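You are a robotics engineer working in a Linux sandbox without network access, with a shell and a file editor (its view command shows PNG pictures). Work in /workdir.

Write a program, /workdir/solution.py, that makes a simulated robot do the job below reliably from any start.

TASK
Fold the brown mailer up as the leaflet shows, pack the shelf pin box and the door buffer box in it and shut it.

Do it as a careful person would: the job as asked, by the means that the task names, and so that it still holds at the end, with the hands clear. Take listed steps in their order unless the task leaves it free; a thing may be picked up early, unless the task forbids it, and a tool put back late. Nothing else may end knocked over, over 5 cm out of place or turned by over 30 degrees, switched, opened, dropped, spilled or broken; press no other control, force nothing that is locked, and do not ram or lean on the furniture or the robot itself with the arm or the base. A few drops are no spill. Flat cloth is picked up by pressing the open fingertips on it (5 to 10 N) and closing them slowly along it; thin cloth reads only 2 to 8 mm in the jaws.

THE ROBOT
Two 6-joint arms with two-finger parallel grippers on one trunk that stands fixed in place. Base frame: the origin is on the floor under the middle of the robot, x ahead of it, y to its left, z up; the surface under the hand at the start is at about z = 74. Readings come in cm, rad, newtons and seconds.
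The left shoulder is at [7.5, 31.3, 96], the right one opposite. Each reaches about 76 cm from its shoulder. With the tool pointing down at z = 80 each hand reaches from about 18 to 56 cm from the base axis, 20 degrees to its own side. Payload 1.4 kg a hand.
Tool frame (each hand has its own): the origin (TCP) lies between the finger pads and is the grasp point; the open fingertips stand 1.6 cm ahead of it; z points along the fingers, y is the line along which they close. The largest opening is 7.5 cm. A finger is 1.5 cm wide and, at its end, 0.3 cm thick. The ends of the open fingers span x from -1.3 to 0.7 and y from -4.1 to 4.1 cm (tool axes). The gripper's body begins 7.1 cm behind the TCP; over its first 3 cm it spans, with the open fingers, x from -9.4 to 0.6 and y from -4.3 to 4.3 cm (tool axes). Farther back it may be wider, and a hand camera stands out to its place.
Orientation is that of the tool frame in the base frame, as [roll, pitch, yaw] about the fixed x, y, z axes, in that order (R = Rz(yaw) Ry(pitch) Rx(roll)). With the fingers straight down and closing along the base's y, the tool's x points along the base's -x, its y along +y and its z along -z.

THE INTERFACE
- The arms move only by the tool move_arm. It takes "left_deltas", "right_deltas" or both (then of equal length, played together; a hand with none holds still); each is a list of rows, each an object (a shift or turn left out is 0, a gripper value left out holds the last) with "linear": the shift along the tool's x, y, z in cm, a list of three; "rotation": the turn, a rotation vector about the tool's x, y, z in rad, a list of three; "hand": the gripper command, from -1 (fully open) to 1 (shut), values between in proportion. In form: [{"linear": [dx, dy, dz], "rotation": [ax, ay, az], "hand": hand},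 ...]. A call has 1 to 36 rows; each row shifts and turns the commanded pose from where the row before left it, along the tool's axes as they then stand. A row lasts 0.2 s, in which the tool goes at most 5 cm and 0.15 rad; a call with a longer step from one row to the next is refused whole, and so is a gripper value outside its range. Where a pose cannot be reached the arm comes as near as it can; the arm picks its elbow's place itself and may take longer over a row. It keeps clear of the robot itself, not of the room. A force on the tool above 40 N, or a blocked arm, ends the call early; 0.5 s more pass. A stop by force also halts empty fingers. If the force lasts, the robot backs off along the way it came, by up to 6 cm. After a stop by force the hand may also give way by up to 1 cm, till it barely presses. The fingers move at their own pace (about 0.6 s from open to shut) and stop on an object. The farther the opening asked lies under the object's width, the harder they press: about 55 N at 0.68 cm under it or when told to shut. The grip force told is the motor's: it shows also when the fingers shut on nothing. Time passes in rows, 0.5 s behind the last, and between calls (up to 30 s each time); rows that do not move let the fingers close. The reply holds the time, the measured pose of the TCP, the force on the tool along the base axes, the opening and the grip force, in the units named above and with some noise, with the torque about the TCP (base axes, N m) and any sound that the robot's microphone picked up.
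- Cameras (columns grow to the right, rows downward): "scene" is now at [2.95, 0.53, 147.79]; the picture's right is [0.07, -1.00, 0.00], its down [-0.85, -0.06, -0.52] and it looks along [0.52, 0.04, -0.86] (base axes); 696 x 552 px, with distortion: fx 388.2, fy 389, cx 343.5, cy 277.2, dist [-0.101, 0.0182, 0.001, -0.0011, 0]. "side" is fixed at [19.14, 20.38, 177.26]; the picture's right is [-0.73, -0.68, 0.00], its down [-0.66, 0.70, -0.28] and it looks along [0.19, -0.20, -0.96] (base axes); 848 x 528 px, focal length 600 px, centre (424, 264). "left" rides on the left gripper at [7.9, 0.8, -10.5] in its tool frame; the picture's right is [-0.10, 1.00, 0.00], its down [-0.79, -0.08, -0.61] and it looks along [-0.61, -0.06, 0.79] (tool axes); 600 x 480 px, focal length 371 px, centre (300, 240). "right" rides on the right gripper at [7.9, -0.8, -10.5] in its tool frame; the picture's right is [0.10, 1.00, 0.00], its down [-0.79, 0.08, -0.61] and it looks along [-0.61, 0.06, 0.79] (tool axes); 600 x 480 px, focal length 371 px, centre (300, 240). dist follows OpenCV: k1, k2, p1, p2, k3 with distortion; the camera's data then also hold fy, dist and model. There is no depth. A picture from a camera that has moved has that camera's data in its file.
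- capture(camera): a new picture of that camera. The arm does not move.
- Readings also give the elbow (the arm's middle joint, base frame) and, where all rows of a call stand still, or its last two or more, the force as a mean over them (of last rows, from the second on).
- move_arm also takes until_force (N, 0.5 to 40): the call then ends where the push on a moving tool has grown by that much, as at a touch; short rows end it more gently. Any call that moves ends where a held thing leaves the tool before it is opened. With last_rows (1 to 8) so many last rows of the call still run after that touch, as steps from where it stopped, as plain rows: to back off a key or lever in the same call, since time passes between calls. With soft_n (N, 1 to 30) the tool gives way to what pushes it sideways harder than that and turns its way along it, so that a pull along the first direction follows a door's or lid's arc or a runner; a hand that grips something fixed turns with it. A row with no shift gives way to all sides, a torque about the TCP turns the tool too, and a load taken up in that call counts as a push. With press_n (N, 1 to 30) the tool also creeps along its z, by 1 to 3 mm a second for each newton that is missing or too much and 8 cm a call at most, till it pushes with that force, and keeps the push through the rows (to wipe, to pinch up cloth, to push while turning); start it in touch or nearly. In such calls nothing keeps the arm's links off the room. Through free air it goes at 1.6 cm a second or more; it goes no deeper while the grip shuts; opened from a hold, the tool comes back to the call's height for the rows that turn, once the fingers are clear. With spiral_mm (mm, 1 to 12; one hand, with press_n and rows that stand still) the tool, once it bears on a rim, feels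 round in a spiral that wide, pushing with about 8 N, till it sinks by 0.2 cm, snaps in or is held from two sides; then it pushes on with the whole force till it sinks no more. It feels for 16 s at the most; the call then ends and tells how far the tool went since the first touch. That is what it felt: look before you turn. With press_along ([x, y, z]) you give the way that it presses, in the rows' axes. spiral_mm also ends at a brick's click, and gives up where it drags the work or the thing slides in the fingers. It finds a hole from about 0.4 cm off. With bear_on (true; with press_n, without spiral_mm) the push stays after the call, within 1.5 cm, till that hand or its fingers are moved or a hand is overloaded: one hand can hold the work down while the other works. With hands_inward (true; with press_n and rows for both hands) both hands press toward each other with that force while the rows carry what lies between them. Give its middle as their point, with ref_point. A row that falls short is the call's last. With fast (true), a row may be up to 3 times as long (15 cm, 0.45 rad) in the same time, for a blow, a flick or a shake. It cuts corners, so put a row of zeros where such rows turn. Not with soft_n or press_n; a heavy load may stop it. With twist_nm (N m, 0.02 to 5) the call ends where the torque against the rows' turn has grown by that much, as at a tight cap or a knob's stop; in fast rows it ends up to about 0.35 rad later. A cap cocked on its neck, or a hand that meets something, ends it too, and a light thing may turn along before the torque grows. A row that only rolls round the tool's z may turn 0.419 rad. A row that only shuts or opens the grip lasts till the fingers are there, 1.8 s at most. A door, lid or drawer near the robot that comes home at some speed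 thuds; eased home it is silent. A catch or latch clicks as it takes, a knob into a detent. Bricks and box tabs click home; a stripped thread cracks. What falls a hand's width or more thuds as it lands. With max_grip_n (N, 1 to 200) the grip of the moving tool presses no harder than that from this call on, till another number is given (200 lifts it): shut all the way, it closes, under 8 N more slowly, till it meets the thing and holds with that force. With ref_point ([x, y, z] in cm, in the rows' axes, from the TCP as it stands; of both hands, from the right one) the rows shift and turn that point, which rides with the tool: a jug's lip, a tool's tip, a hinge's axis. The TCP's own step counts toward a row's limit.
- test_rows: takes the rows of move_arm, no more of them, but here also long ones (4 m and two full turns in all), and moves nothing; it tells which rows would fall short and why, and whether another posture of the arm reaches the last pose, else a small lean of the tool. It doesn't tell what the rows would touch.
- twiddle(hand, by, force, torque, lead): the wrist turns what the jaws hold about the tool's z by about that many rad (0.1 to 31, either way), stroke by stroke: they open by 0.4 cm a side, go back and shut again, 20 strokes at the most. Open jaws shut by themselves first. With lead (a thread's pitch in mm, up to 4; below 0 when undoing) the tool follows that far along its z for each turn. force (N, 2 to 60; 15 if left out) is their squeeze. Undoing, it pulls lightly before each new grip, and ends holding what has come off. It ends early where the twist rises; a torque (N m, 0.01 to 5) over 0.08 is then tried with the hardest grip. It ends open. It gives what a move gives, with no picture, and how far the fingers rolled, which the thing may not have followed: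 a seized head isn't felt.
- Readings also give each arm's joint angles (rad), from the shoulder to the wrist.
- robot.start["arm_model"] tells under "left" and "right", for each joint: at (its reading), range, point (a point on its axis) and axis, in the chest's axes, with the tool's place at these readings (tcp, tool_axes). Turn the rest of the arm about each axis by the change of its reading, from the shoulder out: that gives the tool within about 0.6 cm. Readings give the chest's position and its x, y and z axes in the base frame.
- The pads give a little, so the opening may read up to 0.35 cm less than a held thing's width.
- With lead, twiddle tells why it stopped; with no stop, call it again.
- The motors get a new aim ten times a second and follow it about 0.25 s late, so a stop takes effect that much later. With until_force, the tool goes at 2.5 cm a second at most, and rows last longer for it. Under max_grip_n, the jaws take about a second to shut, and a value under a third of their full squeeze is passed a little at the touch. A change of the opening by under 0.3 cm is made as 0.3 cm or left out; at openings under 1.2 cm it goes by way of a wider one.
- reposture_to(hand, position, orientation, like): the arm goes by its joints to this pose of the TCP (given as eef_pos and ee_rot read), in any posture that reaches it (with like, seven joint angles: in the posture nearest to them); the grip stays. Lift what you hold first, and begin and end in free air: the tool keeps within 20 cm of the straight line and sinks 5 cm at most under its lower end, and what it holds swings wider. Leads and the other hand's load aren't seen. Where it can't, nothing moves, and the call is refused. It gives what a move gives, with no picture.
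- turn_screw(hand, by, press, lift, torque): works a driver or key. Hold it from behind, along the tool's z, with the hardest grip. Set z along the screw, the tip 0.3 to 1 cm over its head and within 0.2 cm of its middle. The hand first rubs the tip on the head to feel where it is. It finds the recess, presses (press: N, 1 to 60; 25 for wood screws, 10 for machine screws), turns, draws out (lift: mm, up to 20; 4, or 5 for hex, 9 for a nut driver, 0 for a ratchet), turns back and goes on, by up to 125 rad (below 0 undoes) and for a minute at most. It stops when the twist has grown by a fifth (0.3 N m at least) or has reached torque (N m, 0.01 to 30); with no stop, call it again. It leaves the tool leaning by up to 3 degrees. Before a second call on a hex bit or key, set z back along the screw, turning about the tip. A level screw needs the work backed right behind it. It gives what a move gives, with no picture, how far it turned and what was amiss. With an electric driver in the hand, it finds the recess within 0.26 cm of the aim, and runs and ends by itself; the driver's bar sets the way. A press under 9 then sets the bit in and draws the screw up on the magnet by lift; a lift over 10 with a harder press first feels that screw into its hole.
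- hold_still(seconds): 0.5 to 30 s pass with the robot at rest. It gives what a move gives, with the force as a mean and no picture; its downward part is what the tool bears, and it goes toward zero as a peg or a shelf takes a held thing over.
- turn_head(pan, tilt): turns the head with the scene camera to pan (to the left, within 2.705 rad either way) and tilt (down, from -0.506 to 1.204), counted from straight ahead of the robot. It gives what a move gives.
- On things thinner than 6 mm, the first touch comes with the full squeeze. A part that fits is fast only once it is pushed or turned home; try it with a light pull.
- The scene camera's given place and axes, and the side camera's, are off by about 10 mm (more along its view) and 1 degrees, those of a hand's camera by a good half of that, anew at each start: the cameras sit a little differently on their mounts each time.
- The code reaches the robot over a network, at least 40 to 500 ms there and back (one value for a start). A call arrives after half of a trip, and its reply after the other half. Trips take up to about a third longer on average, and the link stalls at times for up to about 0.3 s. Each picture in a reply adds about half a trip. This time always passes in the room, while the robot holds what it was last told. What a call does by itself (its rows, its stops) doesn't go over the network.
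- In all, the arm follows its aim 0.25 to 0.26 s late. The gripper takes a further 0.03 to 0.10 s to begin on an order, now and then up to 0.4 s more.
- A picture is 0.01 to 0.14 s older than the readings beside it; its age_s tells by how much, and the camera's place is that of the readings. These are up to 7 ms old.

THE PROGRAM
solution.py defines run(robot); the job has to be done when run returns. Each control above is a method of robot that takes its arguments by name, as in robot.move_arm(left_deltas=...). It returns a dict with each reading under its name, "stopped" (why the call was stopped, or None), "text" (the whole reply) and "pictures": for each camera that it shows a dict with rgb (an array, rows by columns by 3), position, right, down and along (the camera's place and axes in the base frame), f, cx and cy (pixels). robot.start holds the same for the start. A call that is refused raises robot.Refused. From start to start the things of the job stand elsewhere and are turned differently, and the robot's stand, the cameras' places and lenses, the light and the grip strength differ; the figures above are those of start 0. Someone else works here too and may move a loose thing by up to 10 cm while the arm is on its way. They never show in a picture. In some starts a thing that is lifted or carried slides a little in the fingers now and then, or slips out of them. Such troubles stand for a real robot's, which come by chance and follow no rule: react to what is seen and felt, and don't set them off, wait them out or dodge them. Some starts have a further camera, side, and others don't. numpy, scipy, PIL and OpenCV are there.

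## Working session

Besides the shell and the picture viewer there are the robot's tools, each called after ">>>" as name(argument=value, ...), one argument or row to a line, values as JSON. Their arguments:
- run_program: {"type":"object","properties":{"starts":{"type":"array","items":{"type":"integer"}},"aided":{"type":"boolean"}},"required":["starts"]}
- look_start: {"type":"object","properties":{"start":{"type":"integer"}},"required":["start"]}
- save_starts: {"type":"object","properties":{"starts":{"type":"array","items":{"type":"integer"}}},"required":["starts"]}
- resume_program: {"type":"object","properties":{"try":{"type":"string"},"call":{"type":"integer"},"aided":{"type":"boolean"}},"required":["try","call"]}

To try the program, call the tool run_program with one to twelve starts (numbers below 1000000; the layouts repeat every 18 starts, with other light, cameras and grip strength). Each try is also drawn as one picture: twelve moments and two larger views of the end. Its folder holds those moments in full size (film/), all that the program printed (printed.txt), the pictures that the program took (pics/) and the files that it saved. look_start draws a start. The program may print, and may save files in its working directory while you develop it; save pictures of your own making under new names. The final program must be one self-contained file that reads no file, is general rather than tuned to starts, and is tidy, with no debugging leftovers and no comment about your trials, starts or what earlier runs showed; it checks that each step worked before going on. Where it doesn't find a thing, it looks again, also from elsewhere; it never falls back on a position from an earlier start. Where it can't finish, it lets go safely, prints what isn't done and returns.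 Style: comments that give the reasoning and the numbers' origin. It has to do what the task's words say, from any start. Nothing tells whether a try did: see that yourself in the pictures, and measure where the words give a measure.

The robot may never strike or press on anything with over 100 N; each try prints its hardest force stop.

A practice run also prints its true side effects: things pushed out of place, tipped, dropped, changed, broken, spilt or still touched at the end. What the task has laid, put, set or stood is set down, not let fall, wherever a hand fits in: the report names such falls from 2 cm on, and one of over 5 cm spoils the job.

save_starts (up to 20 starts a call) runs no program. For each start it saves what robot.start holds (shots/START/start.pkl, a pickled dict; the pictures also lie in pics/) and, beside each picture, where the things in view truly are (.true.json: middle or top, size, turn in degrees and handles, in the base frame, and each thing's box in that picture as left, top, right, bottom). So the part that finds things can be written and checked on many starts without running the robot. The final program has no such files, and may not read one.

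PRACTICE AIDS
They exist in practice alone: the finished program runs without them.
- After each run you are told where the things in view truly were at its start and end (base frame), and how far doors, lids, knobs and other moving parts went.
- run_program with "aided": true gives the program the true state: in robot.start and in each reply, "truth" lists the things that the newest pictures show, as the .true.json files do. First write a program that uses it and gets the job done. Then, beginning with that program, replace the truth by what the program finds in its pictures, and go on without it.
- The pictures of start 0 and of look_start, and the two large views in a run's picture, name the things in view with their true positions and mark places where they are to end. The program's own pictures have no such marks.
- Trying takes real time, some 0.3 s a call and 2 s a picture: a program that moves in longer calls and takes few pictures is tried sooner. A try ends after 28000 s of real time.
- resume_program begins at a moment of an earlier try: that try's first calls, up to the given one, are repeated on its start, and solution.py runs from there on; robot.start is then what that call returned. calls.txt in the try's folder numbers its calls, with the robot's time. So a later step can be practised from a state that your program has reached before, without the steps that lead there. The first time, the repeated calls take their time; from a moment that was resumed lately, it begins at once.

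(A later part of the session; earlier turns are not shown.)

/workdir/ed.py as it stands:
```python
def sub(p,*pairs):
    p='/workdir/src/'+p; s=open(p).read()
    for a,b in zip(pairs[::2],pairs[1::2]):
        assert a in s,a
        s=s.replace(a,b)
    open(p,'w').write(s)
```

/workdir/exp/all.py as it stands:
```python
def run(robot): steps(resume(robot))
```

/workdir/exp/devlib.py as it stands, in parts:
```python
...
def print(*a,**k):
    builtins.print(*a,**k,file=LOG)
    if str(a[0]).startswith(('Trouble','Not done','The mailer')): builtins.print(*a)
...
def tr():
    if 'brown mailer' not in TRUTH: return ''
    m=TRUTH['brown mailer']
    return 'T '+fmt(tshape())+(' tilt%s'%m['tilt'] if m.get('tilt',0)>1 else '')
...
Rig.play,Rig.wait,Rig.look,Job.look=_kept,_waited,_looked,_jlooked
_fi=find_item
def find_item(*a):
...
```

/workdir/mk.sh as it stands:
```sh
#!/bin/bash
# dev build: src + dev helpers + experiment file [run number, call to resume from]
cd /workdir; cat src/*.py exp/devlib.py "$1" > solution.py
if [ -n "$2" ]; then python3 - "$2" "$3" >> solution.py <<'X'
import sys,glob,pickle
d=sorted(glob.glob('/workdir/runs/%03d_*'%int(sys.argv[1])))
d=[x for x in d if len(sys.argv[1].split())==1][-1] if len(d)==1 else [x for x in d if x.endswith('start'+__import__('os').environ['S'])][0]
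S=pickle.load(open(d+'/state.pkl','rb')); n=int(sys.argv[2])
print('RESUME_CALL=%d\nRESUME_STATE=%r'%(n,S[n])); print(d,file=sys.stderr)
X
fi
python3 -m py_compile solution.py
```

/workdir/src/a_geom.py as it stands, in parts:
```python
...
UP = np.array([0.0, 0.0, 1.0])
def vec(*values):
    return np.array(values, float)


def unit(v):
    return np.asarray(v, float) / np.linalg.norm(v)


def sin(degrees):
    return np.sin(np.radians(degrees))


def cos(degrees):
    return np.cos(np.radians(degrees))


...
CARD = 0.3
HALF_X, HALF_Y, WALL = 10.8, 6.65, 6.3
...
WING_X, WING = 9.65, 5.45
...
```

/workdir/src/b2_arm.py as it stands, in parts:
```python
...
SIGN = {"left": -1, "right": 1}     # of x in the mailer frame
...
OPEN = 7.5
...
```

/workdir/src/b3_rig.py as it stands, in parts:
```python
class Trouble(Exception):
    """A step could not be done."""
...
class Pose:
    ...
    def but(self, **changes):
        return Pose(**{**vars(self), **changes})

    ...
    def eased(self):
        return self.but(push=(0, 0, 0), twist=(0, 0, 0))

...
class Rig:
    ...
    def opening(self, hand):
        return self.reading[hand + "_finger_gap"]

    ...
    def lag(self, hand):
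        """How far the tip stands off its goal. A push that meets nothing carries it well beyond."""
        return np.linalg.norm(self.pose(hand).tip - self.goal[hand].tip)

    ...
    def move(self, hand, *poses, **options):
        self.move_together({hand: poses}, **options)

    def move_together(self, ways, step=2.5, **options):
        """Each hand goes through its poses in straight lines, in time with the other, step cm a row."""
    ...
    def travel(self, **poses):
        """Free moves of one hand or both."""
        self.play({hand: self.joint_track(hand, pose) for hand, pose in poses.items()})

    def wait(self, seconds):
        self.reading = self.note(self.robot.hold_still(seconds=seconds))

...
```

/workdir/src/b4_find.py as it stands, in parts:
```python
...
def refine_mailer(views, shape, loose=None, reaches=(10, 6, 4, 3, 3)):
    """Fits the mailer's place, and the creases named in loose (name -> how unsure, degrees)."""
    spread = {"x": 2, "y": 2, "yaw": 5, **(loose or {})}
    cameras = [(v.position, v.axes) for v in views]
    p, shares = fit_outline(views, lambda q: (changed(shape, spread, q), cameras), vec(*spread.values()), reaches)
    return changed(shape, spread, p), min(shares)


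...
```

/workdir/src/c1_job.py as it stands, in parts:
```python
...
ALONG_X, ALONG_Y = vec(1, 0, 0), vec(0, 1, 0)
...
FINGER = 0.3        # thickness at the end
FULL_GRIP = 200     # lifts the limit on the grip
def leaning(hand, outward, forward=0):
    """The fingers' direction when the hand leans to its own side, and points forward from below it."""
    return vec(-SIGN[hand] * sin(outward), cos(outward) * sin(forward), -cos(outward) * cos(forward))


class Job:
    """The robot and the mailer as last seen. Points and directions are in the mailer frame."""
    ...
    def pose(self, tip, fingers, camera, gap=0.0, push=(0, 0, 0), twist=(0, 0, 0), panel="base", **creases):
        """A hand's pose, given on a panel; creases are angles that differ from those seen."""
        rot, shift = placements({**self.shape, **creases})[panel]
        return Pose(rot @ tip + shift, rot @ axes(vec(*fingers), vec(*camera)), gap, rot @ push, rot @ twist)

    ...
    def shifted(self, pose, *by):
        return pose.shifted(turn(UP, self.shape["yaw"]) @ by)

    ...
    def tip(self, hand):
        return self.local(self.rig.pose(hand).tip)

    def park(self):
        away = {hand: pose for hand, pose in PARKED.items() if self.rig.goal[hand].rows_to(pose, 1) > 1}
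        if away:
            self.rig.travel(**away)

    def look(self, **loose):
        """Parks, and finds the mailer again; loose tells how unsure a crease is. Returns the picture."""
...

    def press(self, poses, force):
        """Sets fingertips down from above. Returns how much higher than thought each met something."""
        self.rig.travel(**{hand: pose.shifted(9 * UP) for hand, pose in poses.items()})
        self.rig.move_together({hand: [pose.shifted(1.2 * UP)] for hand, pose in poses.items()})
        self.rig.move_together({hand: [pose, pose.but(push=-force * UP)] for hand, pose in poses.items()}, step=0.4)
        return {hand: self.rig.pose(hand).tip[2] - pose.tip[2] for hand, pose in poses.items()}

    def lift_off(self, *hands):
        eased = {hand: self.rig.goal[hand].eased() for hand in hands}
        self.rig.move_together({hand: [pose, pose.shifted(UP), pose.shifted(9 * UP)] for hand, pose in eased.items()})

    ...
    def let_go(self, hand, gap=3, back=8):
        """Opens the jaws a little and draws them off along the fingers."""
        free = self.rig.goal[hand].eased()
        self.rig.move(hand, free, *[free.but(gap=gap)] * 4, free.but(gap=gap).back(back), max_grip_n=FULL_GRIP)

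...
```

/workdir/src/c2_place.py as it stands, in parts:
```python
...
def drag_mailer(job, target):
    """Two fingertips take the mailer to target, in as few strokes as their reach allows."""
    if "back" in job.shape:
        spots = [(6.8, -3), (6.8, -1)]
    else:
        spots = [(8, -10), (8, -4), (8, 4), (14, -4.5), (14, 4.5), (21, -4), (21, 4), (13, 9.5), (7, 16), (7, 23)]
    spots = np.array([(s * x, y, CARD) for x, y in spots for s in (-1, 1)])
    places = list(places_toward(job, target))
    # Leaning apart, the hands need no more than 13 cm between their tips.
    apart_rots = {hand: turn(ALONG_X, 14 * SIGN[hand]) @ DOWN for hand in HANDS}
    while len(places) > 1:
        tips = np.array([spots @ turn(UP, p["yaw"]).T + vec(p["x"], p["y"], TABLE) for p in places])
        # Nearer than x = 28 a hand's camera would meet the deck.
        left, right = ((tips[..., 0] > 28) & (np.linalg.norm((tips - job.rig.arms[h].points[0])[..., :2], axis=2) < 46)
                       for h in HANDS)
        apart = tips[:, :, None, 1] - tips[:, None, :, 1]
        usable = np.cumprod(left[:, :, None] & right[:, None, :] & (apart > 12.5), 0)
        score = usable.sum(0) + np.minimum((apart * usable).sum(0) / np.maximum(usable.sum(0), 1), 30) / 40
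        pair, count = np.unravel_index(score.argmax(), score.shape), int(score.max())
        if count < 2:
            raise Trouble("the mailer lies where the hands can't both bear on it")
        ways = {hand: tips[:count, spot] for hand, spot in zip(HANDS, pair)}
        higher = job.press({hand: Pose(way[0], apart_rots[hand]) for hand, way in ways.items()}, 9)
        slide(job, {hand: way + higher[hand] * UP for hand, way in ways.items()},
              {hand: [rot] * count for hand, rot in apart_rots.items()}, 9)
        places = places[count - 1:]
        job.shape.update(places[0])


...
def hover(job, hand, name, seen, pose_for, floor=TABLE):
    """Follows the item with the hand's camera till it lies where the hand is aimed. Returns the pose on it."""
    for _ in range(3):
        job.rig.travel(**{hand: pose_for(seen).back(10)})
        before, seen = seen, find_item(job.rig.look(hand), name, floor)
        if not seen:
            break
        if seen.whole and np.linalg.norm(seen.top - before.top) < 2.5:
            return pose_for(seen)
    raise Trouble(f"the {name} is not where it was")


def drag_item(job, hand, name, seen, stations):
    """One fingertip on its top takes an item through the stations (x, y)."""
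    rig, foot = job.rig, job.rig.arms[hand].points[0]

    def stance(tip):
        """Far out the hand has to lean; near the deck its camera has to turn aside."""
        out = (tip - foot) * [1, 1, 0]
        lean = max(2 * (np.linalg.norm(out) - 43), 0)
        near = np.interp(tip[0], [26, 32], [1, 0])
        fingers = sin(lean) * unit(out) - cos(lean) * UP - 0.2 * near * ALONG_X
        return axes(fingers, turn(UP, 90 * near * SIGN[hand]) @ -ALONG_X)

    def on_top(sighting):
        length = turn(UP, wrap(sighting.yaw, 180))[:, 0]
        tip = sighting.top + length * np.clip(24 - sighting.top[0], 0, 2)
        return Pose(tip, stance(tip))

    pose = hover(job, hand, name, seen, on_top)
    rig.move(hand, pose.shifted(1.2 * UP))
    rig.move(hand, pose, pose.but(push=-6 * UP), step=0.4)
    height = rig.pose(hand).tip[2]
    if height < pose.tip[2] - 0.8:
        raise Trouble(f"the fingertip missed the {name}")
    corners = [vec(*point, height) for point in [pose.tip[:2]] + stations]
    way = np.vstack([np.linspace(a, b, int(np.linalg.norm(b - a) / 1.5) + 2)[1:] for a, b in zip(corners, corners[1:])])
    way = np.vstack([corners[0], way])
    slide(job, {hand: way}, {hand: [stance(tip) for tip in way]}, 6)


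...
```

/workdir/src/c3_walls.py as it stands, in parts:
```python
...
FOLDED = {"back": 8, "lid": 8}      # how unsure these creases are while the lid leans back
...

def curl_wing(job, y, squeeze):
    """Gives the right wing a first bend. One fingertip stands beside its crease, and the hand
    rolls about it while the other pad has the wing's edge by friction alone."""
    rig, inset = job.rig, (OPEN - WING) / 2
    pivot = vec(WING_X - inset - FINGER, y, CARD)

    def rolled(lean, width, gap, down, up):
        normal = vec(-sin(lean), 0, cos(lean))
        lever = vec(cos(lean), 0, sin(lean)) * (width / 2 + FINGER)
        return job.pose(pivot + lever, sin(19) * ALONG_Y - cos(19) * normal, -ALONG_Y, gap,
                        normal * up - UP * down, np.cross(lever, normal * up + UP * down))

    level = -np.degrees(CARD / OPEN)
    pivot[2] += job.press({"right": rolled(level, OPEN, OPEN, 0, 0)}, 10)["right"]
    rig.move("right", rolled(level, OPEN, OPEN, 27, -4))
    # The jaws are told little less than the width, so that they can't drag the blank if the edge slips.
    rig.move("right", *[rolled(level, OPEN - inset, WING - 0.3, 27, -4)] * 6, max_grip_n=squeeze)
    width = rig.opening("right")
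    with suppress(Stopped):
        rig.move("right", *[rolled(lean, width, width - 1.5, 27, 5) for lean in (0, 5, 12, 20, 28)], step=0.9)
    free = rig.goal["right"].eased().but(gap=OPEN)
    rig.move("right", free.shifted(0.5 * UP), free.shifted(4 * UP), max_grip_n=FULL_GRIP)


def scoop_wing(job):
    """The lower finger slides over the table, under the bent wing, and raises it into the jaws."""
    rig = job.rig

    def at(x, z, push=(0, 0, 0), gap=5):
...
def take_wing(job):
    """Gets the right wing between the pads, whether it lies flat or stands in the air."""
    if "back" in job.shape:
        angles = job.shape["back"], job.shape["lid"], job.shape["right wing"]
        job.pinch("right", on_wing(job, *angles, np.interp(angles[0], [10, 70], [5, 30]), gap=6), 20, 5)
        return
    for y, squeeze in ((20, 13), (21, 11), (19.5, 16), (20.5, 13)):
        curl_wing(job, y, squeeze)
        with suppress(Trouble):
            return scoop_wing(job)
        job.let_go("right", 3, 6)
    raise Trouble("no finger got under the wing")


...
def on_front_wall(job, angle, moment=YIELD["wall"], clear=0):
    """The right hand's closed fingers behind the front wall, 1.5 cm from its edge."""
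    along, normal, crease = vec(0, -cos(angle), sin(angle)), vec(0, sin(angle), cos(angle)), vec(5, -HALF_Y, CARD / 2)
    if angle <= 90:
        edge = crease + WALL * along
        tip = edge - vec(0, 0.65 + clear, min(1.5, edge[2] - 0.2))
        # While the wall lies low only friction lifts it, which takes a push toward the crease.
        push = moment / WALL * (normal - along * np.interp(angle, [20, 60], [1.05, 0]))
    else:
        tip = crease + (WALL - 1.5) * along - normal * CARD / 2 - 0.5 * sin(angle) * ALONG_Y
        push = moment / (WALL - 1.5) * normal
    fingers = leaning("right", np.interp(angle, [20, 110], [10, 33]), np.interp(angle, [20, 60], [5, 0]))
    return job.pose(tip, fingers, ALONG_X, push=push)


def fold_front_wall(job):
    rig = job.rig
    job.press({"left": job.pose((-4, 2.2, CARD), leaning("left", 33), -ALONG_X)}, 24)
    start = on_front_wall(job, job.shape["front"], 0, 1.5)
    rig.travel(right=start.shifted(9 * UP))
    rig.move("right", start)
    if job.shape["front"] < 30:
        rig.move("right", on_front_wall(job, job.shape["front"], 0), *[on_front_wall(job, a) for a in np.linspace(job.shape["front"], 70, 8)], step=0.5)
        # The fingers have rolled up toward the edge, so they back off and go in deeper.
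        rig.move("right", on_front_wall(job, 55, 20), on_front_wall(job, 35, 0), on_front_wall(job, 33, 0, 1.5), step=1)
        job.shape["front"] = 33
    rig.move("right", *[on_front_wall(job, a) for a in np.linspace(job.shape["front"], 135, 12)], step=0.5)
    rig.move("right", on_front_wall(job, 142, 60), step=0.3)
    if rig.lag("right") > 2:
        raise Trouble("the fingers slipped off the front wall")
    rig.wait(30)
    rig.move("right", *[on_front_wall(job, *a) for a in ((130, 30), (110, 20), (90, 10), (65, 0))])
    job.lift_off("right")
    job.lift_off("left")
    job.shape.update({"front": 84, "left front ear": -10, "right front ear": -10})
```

```bash
cd /workdir
python3 - <<'E'
from ed import sub
sub('c3_walls.py',
'''def curl_wing(job, y, squeeze):
    """Gives the right wing a first bend. One fingertip stands beside its crease, and the hand
    rolls about it while the other pad has the wing's edge by friction alone."""
    rig, inset = job.rig, (OPEN - WING) / 2
    pivot = vec(WING_X - inset - FINGER, y, CARD)

    def rolled(lean, width, gap, down, up):
        normal = vec(-sin(lean), 0, cos(lean))
        lever = vec(cos(lean), 0, sin(lean)) * (width / 2 + FINGER)
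        return job.pose(pivot + lever, sin(19) * ALONG_Y - cos(19) * normal, -ALONG_Y, gap,
                        normal * up - UP * down, np.cross(lever, normal * up + UP * down))

    level = -np.degrees(CARD / OPEN)
    pivot[2] += job.press({"right": rolled(level, OPEN, OPEN, 0, 0)}, 10)["right"]
    rig.move("right", rolled(level, OPEN, OPEN, 27, -4))
    # The jaws are told little less than the width, so that they can't drag the blank if the edge slips.
    rig.move("right", *[rolled(level, OPEN - inset, WING - 0.3, 27, -4)] * 6, max_grip_n=squeeze)
    width = rig.opening("right")
    with suppress(Stopped):
        rig.move("right", *[rolled(lean, width, width - 1.5, 27, 5) for lean in (0, 5, 12, 20, 28)], step=0.9)
    free = rig.goal["right"].eased().but(gap=OPEN)
    rig.move("right", free.shifted(0.5 * UP), free.shifted(4 * UP), max_grip_n=FULL_GRIP)
''',
'''def curl_wing(job, y, squeeze):
    """Gives the right wing a first bend. One fingertip stands beside its crease, and the hand rolls
    about it while the other pad has the wing's edge by friction alone. Tells whether that held."""
    rig, inset, shut = job.rig, (OPEN - WING) / 2, WING - 0.7
    pivot = vec(WING_X - inset - FINGER, y, CARD)

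    def rolled(lean, width, gap, down, up):
        normal = vec(-sin(lean), 0, cos(lean))
        lever = vec(cos(lean), 0, sin(lean)) * (width / 2 + FINGER)
        return job.pose(pivot + lever, sin(19) * ALONG_Y - cos(19) * normal, -ALONG_Y, gap,
                        normal * up - UP * down, np.cross(lever, normal * up + UP * down))

    level = -np.degrees(CARD / OPEN)
    pivot[2] += job.press({"right": rolled(level, OPEN, OPEN, 0, 0)}, 10)["right"]
    rig.move("right", rolled(level, OPEN, OPEN, 25, -4))
    # The outer finger slides up to the edge only while it bears lightly on the table, so it is relieved by degrees.
    rig.move("right", *[rolled(lean, OPEN - inset, shut, 25, up) for lean, up in np.linspace((level, -4), (1, 5), 22)],
             max_grip_n=squeeze)
    width = rig.opening("right")
    rig.move("right", rolled(10, width, shut, 25, 5), step=0.7)
    held = rig.opening("right") > shut + 0.3
    if held:
        with suppress(Stopped):
            rig.move("right", rolled(28, width, shut, 25, 5), step=0.9)
    free = rig.goal["right"].eased().but(gap=OPEN)
    rig.move("right", free.shifted(0.5 * UP), free.shifted(4 * UP), max_grip_n=FULL_GRIP)
    return held
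''',
'''    for y, squeeze in ((20, 13), (21, 11), (19.5, 16), (20.5, 13)):
        curl_wing(job, y, squeeze)
        with suppress(Trouble):
            return scoop_wing(job)
        job.let_go("right", 3, 6)
    raise Trouble("no finger got under the wing")
''',
'''    if not any(curl_wing(job, y, squeeze) for y, squeeze in ((20, 13), (21, 16), (19.5, 11))):
        raise Trouble("the wing's edge slips off the pad")
    scoop_wing(job)
''',
'''        tip = edge - vec(0, 0.65 + clear, min(1.5, edge[2] - 0.2))
''','''        tip = edge - vec(0, 0.65 + clear, min(np.interp(angle, [20, 70], [2.2, 1.6]), edge[2] - 0.2))
''',
'''crease = vec(0, -cos(angle), sin(angle)), vec(0, sin(angle), cos(angle)), vec(5, -HALF_Y, CARD / 2)''',
'''crease = vec(0, -cos(angle), sin(angle)), vec(0, sin(angle), cos(angle)), vec(3.5, -HALF_Y, CARD / 2)''')
s=open('src/c3_walls.py').read()
s=s[:s.index('def fold_front_wall')]+'''def sweep_front_wall(job, farthest):
    rig = job.rig
    job.press({"left": job.pose((-2.5, 2.2, CARD), leaning("left", 33), -ALONG_X)}, 26)
    holding, angle = rig.goal["left"], job.shape["front"]

    def sweep(poses, step):
        """The holder pushes against the sweeping hand, so that the table needn't."""
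        rig.move_together({"right": poses, "left": [holding.but(push=holding.push - pose.push * [1, 1, 0]) for pose in poses]}, step=step)

    start = on_front_wall(job, angle, 0, 1.5)
    rig.travel(right=start.shifted(9 * UP))
    rig.move("right", start, on_front_wall(job, angle, 0, 0.3), step=1.5)
    if angle < 25:
        # The fingers roll up toward the edge as it rises, so they back off once and go in deeper.
        sweep([on_front_wall(job, a) for a in np.linspace(angle, 70, 8)], 0.5)
        sweep([on_front_wall(job, *a) for a in ((55, 20), (35, 0), (20, 0, 1.2), (20, 0, 0.3))], 1)
        angle = 20
    sweep([on_front_wall(job, a) for a in np.linspace(angle, farthest - 7, 12)] + [on_front_wall(job, farthest, 60)], 0.5)
    if rig.lag("right") < 2:
        rig.wait(30)
        sweep([on_front_wall(job, *a) for a in ((130, 30), (110, 20), (90, 10), (65, 0))], 2.5)
    job.lift_off("right")
    job.lift_off("left")


def fold_front_wall(job):
    """The wall has to end upright within ten degrees, else the sides jam on its ears."""
    for farthest in (142, 146, 152, 158):
        sweep_front_wall(job, farthest)
        job.shape.update({"left front ear": -10, "right front ear": -10})
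        job.look(**FOLDED)
        job.inspect("right", job.pose((11, 0, 15), -UP, ALONG_X, OPEN), "front", (20, 45, 70, 90))
        if job.shape["front"] > 80:
            return
    raise Trouble("the front wall springs back")
'''
open('src/c3_walls.py','w').write(s)
sub('c1_job.py','''    def press(self, poses, force):''','''    def inspect(self, hand, pose, crease, guesses):
        """Measures a crease that the head can't see by the mailer's outline in a hand's picture."""
        self.rig.travel(**{hand: pose})
        view = self.rig.look(hand)
        fits = [refine_mailer([view], {**self.shape, crease: guess}, {crease: 12}, (40, 24, 12, 6, 4)) for guess in guesses]
        self.shape[crease] = max(fits, key=lambda fit: fit[1])[0][crease]

    def press(self, poses, force):''')
sub('c2_place.py','''        """Far out the hand has to lean; near the deck its camera has to turn aside."""
        out = (tip - foot) * [1, 1, 0]
        lean = max(2 * (np.linalg.norm(out) - 43), 0)
        near = np.interp(tip[0], [26, 32], [1, 0])
        fingers = sin(lean) * unit(out) - cos(lean) * UP - 0.2 * near * ALONG_X
''','''        """Leaning by 28 degrees the hand is soft enough to keep a light push. Far out it
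        has to lean away from the shoulder; near the deck its camera has to turn aside."""
        out = (tip - foot) * [1, 1, 0]
        lean = max(2 * (np.linalg.norm(out) - 43), 0)
        near = np.interp(tip[0], [26, 32], [1, 0])
        sideways = SIGN[hand] * np.sqrt(max(sin(28) ** 2 - sin(lean) ** 2, 0)) * np.cross(UP, unit(out))
        fingers = sin(lean) * unit(out) + sideways - cos(max(lean, 28)) * UP - 0.2 * near * ALONG_X
''',
'''    rig.move(hand, pose, pose.but(push=-6 * UP), step=0.4)''','''    rig.move(hand, pose, pose.but(push=-9 * UP), step=0.4)''',
'''[stance(tip) for tip in way]}, 6)''','''[stance(tip) for tip in way]}, 8)''',
'''for hand, way in ways.items()}, 9)
''','''for hand, way in ways.items()}, 12)
''','''for hand, rot in apart_rots.items()}, 9)''','''for hand, rot in apart_rots.items()}, 12)''',
'''        if seen.whole and np.linalg.norm(seen.top - before.top) < 2.5:''','''        if seen.whole and np.linalg.norm(seen.top - before.top) < 2.5:''')
s=open('exp/devlib.py').read()
s=s.replace("_fi=find_item","""_insp=Job.inspect
def _inspected(job,h,p,c,g): _insp(job,h,p,c,g); print('  INSPECT',c,'%.1f'%job.shape[c],'|',tr())
Job.inspect=_inspected
_fi=find_item""").replace("TRIES=1","TRIES=2")
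open('exp/devlib.py','w').write(s)
E
cat dry.py | head -60; for i in 0 4 6 10 13 17; do python3 dry.py $i | tail -2 & done; wait; nproc
```

```text
"""dry run of solution.py: no physics, reports IK margins and clearances per call. args: layout [v]"""
import pickle,sys,os,json,glob,numpy as np
src=open('/workdir/solution.py').read(); os.makedirs('/tmp/dry',exist_ok=True); os.chdir('/tmp/dry')
sys.path.insert(0,'/workdir'); import chk
VERB='v' in sys.argv; LAY=[int(a) for a in sys.argv[1:] if a.isdigit()] or [4]
if 'all' in sys.argv: LAY=range(18)
LEAF=[69,66,61.5,79.5,66,77,71,65,76.5,64.5,70.5,71,68.5,61.5,80,70,75,73.5]
SEEN=set()
for lay in LAY:
    G={}; exec(compile(src,'solution.py','exec'),G)
    ST=chk.ST; Rig,Job,Pose,HANDS=G['Rig'],G['Job'],G['Pose'],G['HANDS']
    T={t['name']:t for f in glob.glob(f'/workdir/shots/{lay}/pics/*.true.json') for t in json.load(open(f))['things']}
    class Fake:
        start=ST; Refused=KeyError
        def __getattr__(s,k): return lambda **kw: {**ST,'truth':[],'stopped':None}
    cache={}
    def pts(p):
        g=round(p.gap*2)/2
        if g not in cache: cache[g]=chk.tool_points(g)
        P,L=cache[g]; return P@p.rot.T+p.tip,L
    N=[0]; IT={n:G['Sighting'](np.r_[T[n]['centre'][:2],75.9],T[n]['yaw'],True) for n in G['ITEMS']}; GAP=[.22]
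    def play(rig,tracks,**kw):
        rows={h:rig.rows(h,p) for h,p in tracks.items()}; n=max(map(len,rows.values())); N[0]+=n+3
        worst={}
        def note(k,v,w=''):
            if k not in worst or v<worst[k][0]: worst[k]=(v,w)
        f=sys._getframe(1); ch=[]; loc={}
        while f and f.f_code.co_name!='work' and f.f_code.co_name!='<module>':
            if f.f_code.co_name not in('move','move_together','travel','f','<lambda>'): ch.append('%s:%d'%(f.f_code.co_name,f.f_lineno)); loc[f.f_code.co_name]=f.f_locals
            f=f.f_back
        for i in list(range(0,n,3))+[n-1]:
            now={h:(rows[h][min(i,len(rows[h])-1)][3] if h in rows else rig.goal[h]) for h in HANDS}; W={h:pts(now[h]) for h in HANDS}
            for h in rows:
                q=rows[h][min(i,len(rows[h])-1)][2]; a=rig.arms[h]; m=np.degrees(np.minimum(q-a.limits[0],a.limits[1]-q)); note('marg',m.min(),h[0]+'j%d'%(m.argmin()+1))
                P,L=W[h]; far=(L!='tip')&(L!='finger'); note('tab',P[far,2].min()-74,h[0]+L[far][P[far,2].argmin()])
                note('plat',np.linalg.norm(np.maximum(np.c_[P[:,0]-16.5,np.abs(P[:,1])-42,P[:,2]-89.5],0),axis=1).min(),h[0])
                near=np.abs(P[:,1])<28
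                if near.any(): note('leaf',(LEAF[lay]+(P[near,2]-74)*.75-P[near,0]).min()*.8,h[0])
                job=G['JOB'][0]
                if job is not None and job.shape:
                    D=chk.panel_dist(P[far],job.shape); d,nm,l=min((d.min(),k,L[far][d.argmin()]) for k,d in D.items()); note('card',d,h[0]+l+'/'+nm)
                    F=L=='finger'; D=chk.panel_dist(P[F],job.shape); d,nm=min((d.min(),k) for k,d in D.items() if 'ear' not in k); note('fing',d,h[0]+'/'+nm)
            note('hands',np.linalg.norm(W['left'][0][::2,None]-W['right'][0][None,::2],axis=2).min())
        for h,r in rows.items(): _,rig.aim[h],rig.guess[h],rig.goal[h]=r[-1]
        if 'drag_item' in loc and 'slide' in loc: IT[loc['drag_item']['name']].top[:2]=rig.goal[h].tip[:2]
        if 'pack' in loc and 'inside' in loc['pack']: IT[loc['pack']['name']].top[:2]=rig.goal[h].tip[:2] if 'let_go' in loc else IT[loc['pack']['name']].top[:2]
        GAP[0]=loc['pack']['width'] if 'pack' in loc else 6.4 if 'curl_wing' in loc else .9 if 'snap_tabs' in loc else .22
        if 'snap_tabs' in loc and 'lean' in loc['snap_tabs']: rig.clicks+=1
        lim=dict(marg=6,tab=1.5,plat=1.5,card=1,fing=-1,hands=7,leaf=2); bad=[f'{k} {v:.1f} {w}' for k,(v,w) in worst.items() if v<lim[k] or VERB]
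        key=(tuple(ch[:3]),tuple(b.split()[0] for b in bad))
        if bad and (VERB or key not in SEEN): SEEN.add(key); print(lay,'<'.join(ch[:3]),' | '.join(bad))
    def survey(job):
        m=T['brown mailer']; job.park(); shape=dict(x=m['centre'][0],y=m['centre'][1],yaw=m['yaw']); rot,shift=G['placements'](shape)['base']; job.shape=shape
        for h in HANDS:
            for p in G['viewing_poses'](job.rig,h,shift+4*rot[:,1]): job.rig.travel(**{h:p})
            job.park()
        job.far_limit=max(LEAF[lay]-1.5,G['mailer_edges'](shape)[...,0].max())
    G['STEPS'][0]=('find',survey)
    Rig.play=play; Rig.pose=lambda s,h:s.goal[h]; Rig.look=lambda s,c:None; Rig.opening=lambda s,h:max(getattr(s,'goal',{}).get(h,Pose((0,0,0),0)).gap,GAP[0])
    Job.look=lambda s,*a,**k:s.park(); G['st']=G['keep']=G['save']=lambda *a,**k:None; G['find_item']=lambda v,n,*a:IT[n]
0 dry ok, about 7 s
10 dry ok, about 7 s
4 dry ok, about 7 s
6 dry ok, about 7 s
17 dry ok, about 7 s
13 dry ok, about 7 s
2
```

```bash
cd /workdir; python3 - <<'E'
s=open('dry.py').read()
s=s.replace("    Job.look=lambda s,*a,**k:s.park();","    Job.inspect=lambda s,h,p,c,g:(s.rig.travel(**{h:p}),s.shape.update({c:86}))\n    Job.look=lambda s,*a,**k:s.park();")
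open('dry.py','w').write(s)
E
./mk.sh exp/all.py; (python3 dry.py 0 4 6 > /tmp/d1 & python3 dry.py 10 13 17 > /tmp/d2; wait); cat /tmp/d1 /tmp/d2 | cut -c1-150 | grep -E "item|front_wall|curl|dry|inspect|Trouble|rror"
```

```text
0 curl_wing:1059<<genexpr>:1093<take_wing:1093 hands 6.3 
0 sweep:1180<sweep_front_wall:1187<fold_front_wall:1201 hands 3.0 
0 sweep:1180<sweep_front_wall:1188<fold_front_wall:1201 hands 3.2 
0 sweep:1180<sweep_front_wall:1190<fold_front_wall:1201 hands 0.9 
0 sweep:1180<sweep_front_wall:1193<fold_front_wall:1201 hands 1.3 
0 lift_off:791<sweep_front_wall:1194<fold_front_wall:1201 hands 3.1 
0 lift_off:791<sweep_front_wall:1195<fold_front_wall:1201 hands 3.1 
0 park:757<fold_front_wall:1203 hands 5.2 
0 dry ok, about 640 s
4 Trouble while trying to move the two small boxes out of the way: the right hand can't reach [ 23.5 -40.1  84.8]
4 Trouble while trying to move the two small boxes out of the way: the right hand can't reach [ 23.5 -40.1  84.8]
4 dry ok, about 56 s
6 dry ok, about 708 s
10 curl_wing:1059<<genexpr>:1093<take_wing:1093 hands 6.3 
10 sweep:1180<sweep_front_wall:1187<fold_front_wall:1201 hands 3.0 
10 sweep:1180<sweep_front_wall:1188<fold_front_wall:1201 hands 3.2 
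10 sweep:1180<sweep_front_wall:1190<fold_front_wall:1201 hands 0.9 
10 sweep:1180<sweep_front_wall:1193<fold_front_wall:1201 hands 1.3 
10 lift_off:791<sweep_front_wall:1194<fold_front_wall:1201 hands 3.1 
10 lift_off:791<sweep_front_wall:1195<fold_front_wall:1201 hands 3.1 
10 park:757<fold_front_wall:1203 hands 5.2 
10 dry ok, about 670 s
13 dry ok, about 646 s
17 dry ok, about 664 s
```

```bash
cd /workdir; python3 - <<'E'
from ed import sub
sub('c2_place.py','''        sideways = SIGN[hand] * np.sqrt(max(sin(28) ** 2 - sin(lean) ** 2, 0)) * np.cross(UP, unit(out))
        fingers = sin(lean) * unit(out) + sideways - cos(max(lean, 28)) * UP - 0.2 * near * ALONG_X
''','''        sideways = SIGN[hand] * np.interp(np.linalg.norm(out), [20, 28, 45, 57], [0, 28, 28, 0])
        fingers = sin(lean) * unit(out) + sin(sideways) * np.cross(UP, unit(out)) - cos(lean) * UP - 0.2 * near * ALONG_X
''','''pose.but(push=-9 * UP)''','''pose.but(push=-10 * UP)''','''[stance(tip) for tip in way]}, 8)''','''[stance(tip) for tip in way]}, 9)''')
sub('c3_walls.py','vec(3.5, -HALF_Y, CARD / 2)','vec(4, -HALF_Y, CARD / 2)','np.interp(angle, [20, 110], [10, 33])','np.interp(angle, [20, 90], [10, 36])',
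'job.pose((-2.5, 2.2, CARD), leaning("left", 33)','job.pose((-3.5, 2.2, CARD), leaning("left", 37)')
E
./mk.sh exp/all.py; (python3 dry.py 0 4 6 > /tmp/d1 & python3 dry.py 2 7 17 > /tmp/d2; wait); cat /tmp/d1 /tmp/d2 | cut -c1-150 | grep -E "item|front_wall|dry|inspect|Trouble|rror"
```

```text
0 sweep:1180<sweep_front_wall:1187<fold_front_wall:1201 hands 4.2 
0 sweep:1180<sweep_front_wall:1188<fold_front_wall:1201 hands 4.2 
0 sweep:1180<sweep_front_wall:1190<fold_front_wall:1201 hands 3.6 
0 sweep:1180<sweep_front_wall:1193<fold_front_wall:1201 hands 3.7 
0 lift_off:791<sweep_front_wall:1194<fold_front_wall:1201 hands 4.2 
0 lift_off:791<sweep_front_wall:1195<fold_front_wall:1201 hands 4.2 
0 dry ok, about 642 s
4 slide:871<drag_item:983<put_aside:996 marg 3.7 rj6
4 dry ok, about 647 s
6 dry ok, about 710 s
2 sweep:1180<sweep_front_wall:1187<fold_front_wall:1201 hands 4.2 
2 sweep:1180<sweep_front_wall:1188<fold_front_wall:1201 hands 4.2 
2 sweep:1180<sweep_front_wall:1190<fold_front_wall:1201 hands 3.6 
2 sweep:1180<sweep_front_wall:1193<fold_front_wall:1201 hands 3.7 
2 lift_off:791<sweep_front_wall:1194<fold_front_wall:1201 hands 4.2 
2 lift_off:791<sweep_front_wall:1195<fold_front_wall:1201 hands 4.2 
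2 dry ok, about 670 s
7 dry ok, about 660 s
17 dry ok, about 666 s
```

>>> run_program(
  starts=[0,6,13,4],
  aided=true,
)

```text
start 0: the program ran to its end; ended at 520 s after 172 calls; force stops 0; side effects: none; picture: runs/052_start0/film.png
truly, at the start (base frame, cm): brown mailer middle [31.7, 6.2, 74.1], turned -125.0 degrees; shelf pin box middle [38.4, 38.9, 74.9], turned 140.0 degrees; brown mailer inside top [32.0, 5.9, 74.3], turned -125.0 degrees; door buffer box middle [43.2, -28.3, 74.9], turned 30.0 degrees; brown mailer right back ear middle [31.9, -10.4, 74.1], turned to 0.0 degrees (shut 90.0, open 0.0); brown mailer right outer wall middle [23.7, -5.3, 74.1], turned to 0.0 degrees (shut 90.0, open 0.0); brown mailer right wall top middle [21.7, -8.2, 74.1], turned to 0.0 degrees (shut 90.0, open 0.0); brown mailer right lid wing middle [40.9, -14.9, 74.1], turned to 0.0 degrees (shut 90.0, open 0.0); brown mailer back wall middle [39.7, 0.6, 74.1], turned to -0.0 degrees (shut 90.0, open 0.0); brown mailer right inner wall middle [19.7, -11.0, 74.1], turned to 0.0 degrees (shut 90.0, open 0.0); brown mailer lid middle [47.6, -4.9, 74.1], turned to -0.0 degrees (shut 90.0, open 0.0); brown mailer right front ear middle [16.0, 0.6, 74.1], turned to -0.0 degrees (shut 90.0, open 0.0); brown mailer front wall middle [23.7, 11.8, 74.1], turned to 0.0 degrees (shut 90.0, open 0.0); brown mailer tuck flap middle [55.3, -10.3, 74.1], turned to -0.0 degrees (shut 90.0, open 0.0); brown mailer left back ear middle [47.3, 11.7, 74.1], turned to 0.0 degrees (shut 90.0, open 0.0); brown mailer left lid wing middle [54.7, 4.9, 74.1], turned to 0.0 degrees (shut 90.0, open 0.0)
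truly, at the end (base frame, cm): brown mailer middle [42.3, -1.8, 74.2], turned -95.0 degrees; shelf pin box middle [38.4, 38.9, 74.9], turned 140.0 degrees; brown mailer inside top [42.7, -1.8, 74.3], turned -95.0 degrees; door buffer box middle [35.9, -41.7, 74.9], turned 25.0 degrees; brown mailer right inner wall middle [40.5, -22.6, 74.2], turned to 0.0 degrees (shut 90.0, open 0.0); brown mailer left inner wall middle [44.1, 19.1, 74.2], turned to 0.0 degrees (shut 90.0, open 0.0); brown mailer right wall top middle [40.8, -19.2, 74.2], turned to -0.1 degrees (shut 90.0, open 0.0); brown mailer left wall top middle [43.8, 15.7, 74.2], turned to 0.1 degrees (shut 90.0, open 0.0); brown mailer right front ear middle [36.8, -12.0, 77.8], turned to 86.1 degrees (shut 90.0, open 0.0)
truly, parts that move: brown mailer right back ear turns from 90 (shut) to 0 (open) degrees: 0 at the start, -13.1 to 141.2 on the way, 83.9 at the end; brown mailer right outer wall turns from 90 (shut) to 0 (open) degrees: 0 at the start, 0 to 1.9 on the way, 0 at the end; brown mailer right wall top turns from 90 (shut) to 0 (open) degrees: 0 at the start, -0.1 to 0 on the way, -0.1 at the end; brown mailer right lid wing turns from 90 (shut) to 0 (open) degrees: 0 at the start, 0 to 35.7 on the way, 19.2 at the end; brown mailer back wall turns from 90 (shut) to 0 (open) degrees: -0 at the start, -0 to 141.2 on the way, 58.5 at the end; brown mailer right inner wall turns from 90 (shut) to 0 (open) degrees: 0 at the start, 0 to 0.1 on the way, 0 at the end; brown mailer lid turns from 90 (shut) to 0 (open) degrees: -0 at the start, -76.2 to 3.1 on the way, -40.2 at the end; brown mailer right front ear turns from 90 (shut) to 0 (open) degrees: -0 at the start, -18.1 to 144.6 on the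 way, 86.1 at the end
Trouble while trying to fold the sides over and click them home: the left hand can't reach [47.9 10.9 87.8]
Trouble while trying to fold the sides over and click them home: the left hand can't reach [48.  10.9 87.8]

start 6: the program ran to its end; ended at 181 s after 95 calls; force stops 0; side effects: none; picture: runs/052_start6/film.png
truly, at the start (base frame, cm): brown mailer middle [43.3, -4.9, 74.1], turned 108.0 degrees; shelf pin box middle [27.4, 28.9, 74.9], turned 1.0 degrees; brown mailer inside top [42.9, -5.0, 74.3], turned 108.0 degrees; door buffer box middle [62.9, -28.6, 74.9], turned -90.0 degrees; brown mailer right back ear middle [29.9, 4.9, 74.1], turned to 0.0 degrees (shut 90.0, open 0.0); brown mailer right wall top middle [37.9, 11.7, 74.1], turned to 0.0 degrees (shut 90.0, open 0.0); brown mailer right outer wall middle [39.0, 8.4, 74.1], turned to 0.0 degrees (shut 90.0, open 0.0); brown mailer right inner wall middle [36.8, 15.0, 74.1], turned to 0.0 degrees (shut 90.0, open 0.0); brown mailer right lid wing middle [20.9, 0.5, 74.1], turned to 0.0 degrees (shut 90.0, open 0.0); brown mailer right front ear middle [48.3, 10.9, 74.1], turned to -0.0 degrees (shut 90.0, open 0.0); brown mailer back wall middle [34.0, -7.9, 74.1], turned to -0.0 degrees (shut 90.0, open 0.0); brown mailer lid middle [24.8, -10.9, 74.1], turned to 0.0 degrees (shut 90.0, open 0.0); brown mailer front wall middle [52.6, -1.8, 74.1], turned to 0.0 degrees (shut 90.0, open 0.0); brown mailer tuck flap middle [16.0, -13.8, 74.1], turned to -0.0 degrees (shut 90.0, open 0.0); brown mailer left back ear middle [38.3, -20.7, 74.1], turned to 0.0 degrees (shut 90.0, open 0.0); brown mailer left outer wall middle [47.7, -18.2,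 74.1], turned to 0.0 degrees (shut 90.0, open 0.0)
truly, at the end (base frame, cm): brown mailer middle [35.0, 3.8, 74.2], turned -158.0 degrees; shelf pin box middle [39.0, 39.7, 74.9], turned 5.0 degrees; brown mailer inside top [35.1, 3.4, 74.3], turned -158.0 degrees; door buffer box middle [35.9, -41.4, 74.9], turned -87.0 degrees; brown mailer right lid wing middle [31.2, -18.9, 74.2], turned to 0.0 degrees (shut 90.0, open 0.0); brown mailer front wall middle [31.3, 12.8, 74.2], turned to 0.0 degrees (shut 90.0, open 0.0); brown mailer tuck flap middle [45.8, -22.8, 74.2], turned to 0.1 degrees (shut 90.0, open 0.0); brown mailer left front ear middle [43.8, 17.8, 74.2], turned to 0.1 degrees (shut 90.0, open 0.0)
truly, parts that move: brown mailer right back ear turns from 90 (shut) to 0 (open) degrees: 0 at the start, 0 to 0.1 on the way, 0.1 at the end; brown mailer right wall top turns from 90 (shut) to 0 (open) degrees: 0 at the start, 0 to 0 on the way, 0 at the end; brown mailer right outer wall turns from 90 (shut) to 0 (open) degrees: 0 at the start, 0 to 0 on the way, 0 at the end; brown mailer right inner wall turns from 90 (shut) to 0 (open) degrees: 0 at the start, 0 to 0 on the way, 0 at the end; brown mailer right lid wing turns from 90 (shut) to 0 (open) degrees: 0 at the start, 0 to 0.1 on the way, 0 at the end; brown mailer right front ear turns from 90 (shut) to 0 (open) degrees: -0 at the start, -0 to -0 on the way, 0 at the end; brown mailer back wall turns from 90 (shut) to 0 (open) degrees: -0 at the start, -0.1 to -0 on the way, -0 at the end; brown mailer lid turns from 90 (shut) to 0 (open) degrees: 0 at the start, 0 to 0 on the way, 0 at the end
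Trouble while trying to fold up the back wall: the mailer's outline is not as expected
Trouble while trying to fold up the back wall: the mailer's outline is not as expected

start 13: the program ran to its end; ended at 418 s after 139 calls; force stops 0; side effects: none; picture: runs/052_start13/film.png
truly, at the start (base frame, cm): brown mailer middle [24.9, 1.6, 74.1], turned -78.0 degrees; shelf pin box middle [59.4, 39.4, 74.9], turned 70.0 degrees; brown mailer inside top [25.3, 1.7, 74.3], turned -78.0 degrees; door buffer box middle [47.2, -44.2, 74.9], turned 169.0 degrees; brown mailer left inner wall middle [20.6, 22.1, 74.1], turned to 0.0 degrees (shut 90.0, open 0.0); brown mailer left wall top middle [21.3, 18.8, 74.1], turned to 0.0 degrees (shut 90.0, open 0.0); brown mailer left back ear middle [31.6, 16.8, 74.1], turned to 0.0 degrees (shut 90.0, open 0.0); brown mailer right inner wall middle [29.2, -18.8, 74.1], turned to 0.0 degrees (shut 90.0, open 0.0); brown mailer left outer wall middle [22.0, 15.3, 74.1], turned to 0.0 degrees (shut 90.0, open 0.0); brown mailer left lid wing middle [41.6, 17.5, 74.1], turned to 0.0 degrees (shut 90.0, open 0.0); brown mailer right wall top middle [28.5, -15.5, 74.1], turned to 0.0 degrees (shut 90.0, open 0.0)
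truly, at the end (base frame, cm): brown mailer middle [41.0, 0.9, 74.1], turned -91.0 degrees; shelf pin box middle [36.0, 40.6, 74.9], turned 66.0 degrees; brown mailer inside top [41.4, 0.8, 74.3], turned -91.0 degrees; door buffer box middle [47.2, -44.2, 74.9], turned 169.0 degrees; brown mailer right inner wall middle [40.6, -20.1, 74.1], turned to 0.1 degrees (shut 90.0, open 0.0); brown mailer left inner wall middle [41.4, 21.8, 74.2], turned to -0.0 degrees (shut 90.0, open 0.0); brown mailer left front ear middle [33.8, 14.4, 77.1], turned to -13.3 degrees (shut 90.0, open 0.0); brown mailer right front ear middle [33.2, -12.4, 77.1], turned to -13.3 degrees (shut 90.0, open 0.0); brown mailer left wall top middle [41.3, 18.3, 74.2], turned to 0.1 degrees (shut 90.0, open 0.0); brown mailer right wall top middle [40.6, -16.6, 74.2], turned to -0.2 degrees (shut 90.0, open 0.0)
truly, parts that move: brown mailer left inner wall turns from 90 (shut) to 0 (open) degrees: 0 at the start, 0 to 0 on the way, -0 at the end; brown mailer left wall top turns from 90 (shut) to 0 (open) degrees: 0 at the start, 0 to 0.1 on the way, 0.1 at the end; brown mailer left back ear turns from 90 (shut) to 0 (open) degrees: 0 at the start, -14.3 to 0 on the way, -0.7 at the end; brown mailer right inner wall turns from 90 (shut) to 0 (open) degrees: 0 at the start, 0 to 0.2 on the way, 0.1 at the end; brown mailer left outer wall turns from 90 (shut) to 0 (open) degrees: 0 at the start, 0 to 2 on the way, 0 at the end; brown mailer left lid wing turns from 90 (shut) to 0 (open) degrees: 0 at the start, 0 to 0.1 on the way, 0.1 at the end; brown mailer right wall top turns from 90 (shut) to 0 (open) degrees: 0 at the start, -0.2 to 0 on the way, -0.2 at the end; brown mailer right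 front ear turns from 90 (shut) to 0 (open) degrees: -0 at the start, -27.9 to -0 on the way, -13.3 at the end
Trouble while trying to fold up the front wall: the mailer's outline is not as expected
Trouble while trying to fold up the front wall: the mailer's outline is not as expected

start 4: the program ran to its end; ended at 379 s after 140 calls; force stops 0; side effects: none; picture: runs/052_start4/film.png
truly, at the start (base frame, cm): brown mailer middle [30.3, -1.3, 74.1], turned -91.0 degrees; shelf pin box middle [39.8, 30.0, 74.9], turned -76.0 degrees; brown mailer inside top [30.7, -1.3, 74.3], turned -91.0 degrees; door buffer box middle [21.1, -36.4, 74.9], turned 23.0 degrees; brown mailer left outer wall middle [30.6, 12.7, 74.1], turned to 0.0 degrees (shut 90.0, open 0.0); brown mailer right outer wall middle [29.9, -15.3, 74.1], turned to 0.0 degrees (shut 90.0, open 0.0); brown mailer left wall top middle [30.7, 16.2, 74.1], turned to 0.0 degrees (shut 90.0, open 0.0); brown mailer right wall top middle [29.8, -18.8, 74.1], turned to 0.0 degrees (shut 90.0, open 0.0); brown mailer left inner wall middle [30.8, 19.6, 74.1], turned to 0.0 degrees (shut 90.0, open 0.0); brown mailer right back ear middle [39.6, -15.0, 74.1], turned to 0.0 degrees (shut 90.0, open 0.0); brown mailer left back ear middle [40.3, 12.0, 74.1], turned to 0.0 degrees (shut 90.0, open 0.0); brown mailer right inner wall middle [29.7, -22.2, 74.1], turned to 0.0 degrees (shut 90.0, open 0.0); brown mailer left front ear middle [20.9, 12.4, 74.1], turned to -0.0 degrees (shut 90.0, open 0.0); brown mailer right front ear middle [20.3, -14.5, 74.1], turned to -0.0 degrees (shut 90.0, open 0.0); brown mailer back wall middle [40.1, -1.5, 74.1], turned to -0.0 degrees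 (shut 90.0, open 0.0); brown mailer front wall middle [20.5, -1.0, 74.1], turned to 0.0 degrees (shut 90.0, open 0.0)
truly, at the end (base frame, cm): brown mailer middle [32.9, 0.1, 74.1], turned -91.0 degrees; shelf pin box middle [37.7, 40.0, 74.9], turned -72.0 degrees; brown mailer inside top [33.3, 0.1, 74.3], turned -91.0 degrees; door buffer box middle [34.9, -40.7, 74.9], turned 4.0 degrees; brown mailer left inner wall middle [33.1, 21.0, 74.2], turned to -0.0 degrees (shut 90.0, open 0.0); brown mailer right inner wall middle [32.7, -20.8, 74.2], turned to -0.0 degrees (shut 90.0, open 0.0); brown mailer left wall top middle [33.1, 17.6, 74.2], turned to 0.0 degrees (shut 90.0, open 0.0); brown mailer right wall top middle [32.7, -17.4, 74.2], turned to -0.0 degrees (shut 90.0, open 0.0); brown mailer left front ear middle [23.4, 13.7, 74.8], turned to 0.9 degrees (shut 90.0, open 0.0); brown mailer right front ear middle [23.1, -13.3, 74.8], turned to 0.0 degrees (shut 90.0, open 0.0); brown mailer left outer wall middle [33.0, 14.1, 74.2], turned to 0.2 degrees (shut 90.0, open 0.0); brown mailer right outer wall middle [32.7, -13.9, 74.2], turned to 0.1 degrees (shut 90.0, open 0.0); brown mailer left back ear middle [41.0, 13.5, 76.9], turned to 0.3 degrees (shut 90.0, open 0.0); brown mailer right back ear middle [40.8, -13.4, 76.8], turned to 0.0 degrees (shut 90.0, open 0.0)
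truly, parts that move: brown mailer left outer wall turns from 90 (shut) to 0 (open) degrees: 0 at the start, 0 to 2 on the way, 0.2 at the end; brown mailer right outer wall turns from 90 (shut) to 0 (open) degrees: 0 at the start, 0 to 1.7 on the way, 0.1 at the end; brown mailer left wall top turns from 90 (shut) to 0 (open) degrees: 0 at the start, 0 to 0 on the way, 0 at the end; brown mailer right wall top turns from 90 (shut) to 0 (open) degrees: 0 at the start, 0 to 0 on the way, -0 at the end; brown mailer left inner wall turns from 90 (shut) to 0 (open) degrees: 0 at the start, 0 to 0 on the way, -0 at the end; brown mailer right back ear turns from 90 (shut) to 0 (open) degrees: 0 at the start, 0 to 0 on the way, 0 at the end; brown mailer left back ear turns from 90 (shut) to 0 (open) degrees: 0 at the start, 0 to 0.3 on the way, 0.3 at the end; brown mailer right inner wall turns from 90 (shut) to 0 (open) degrees: 0 at the start, 0 to 0 on the way, -0 at the end
Trouble while trying to fold up the back wall: the mailer doesn't follow the fingertips
Trouble while trying to fold up the back wall: the right hand can't reach [ 49.2 -16.9  85.9]
```

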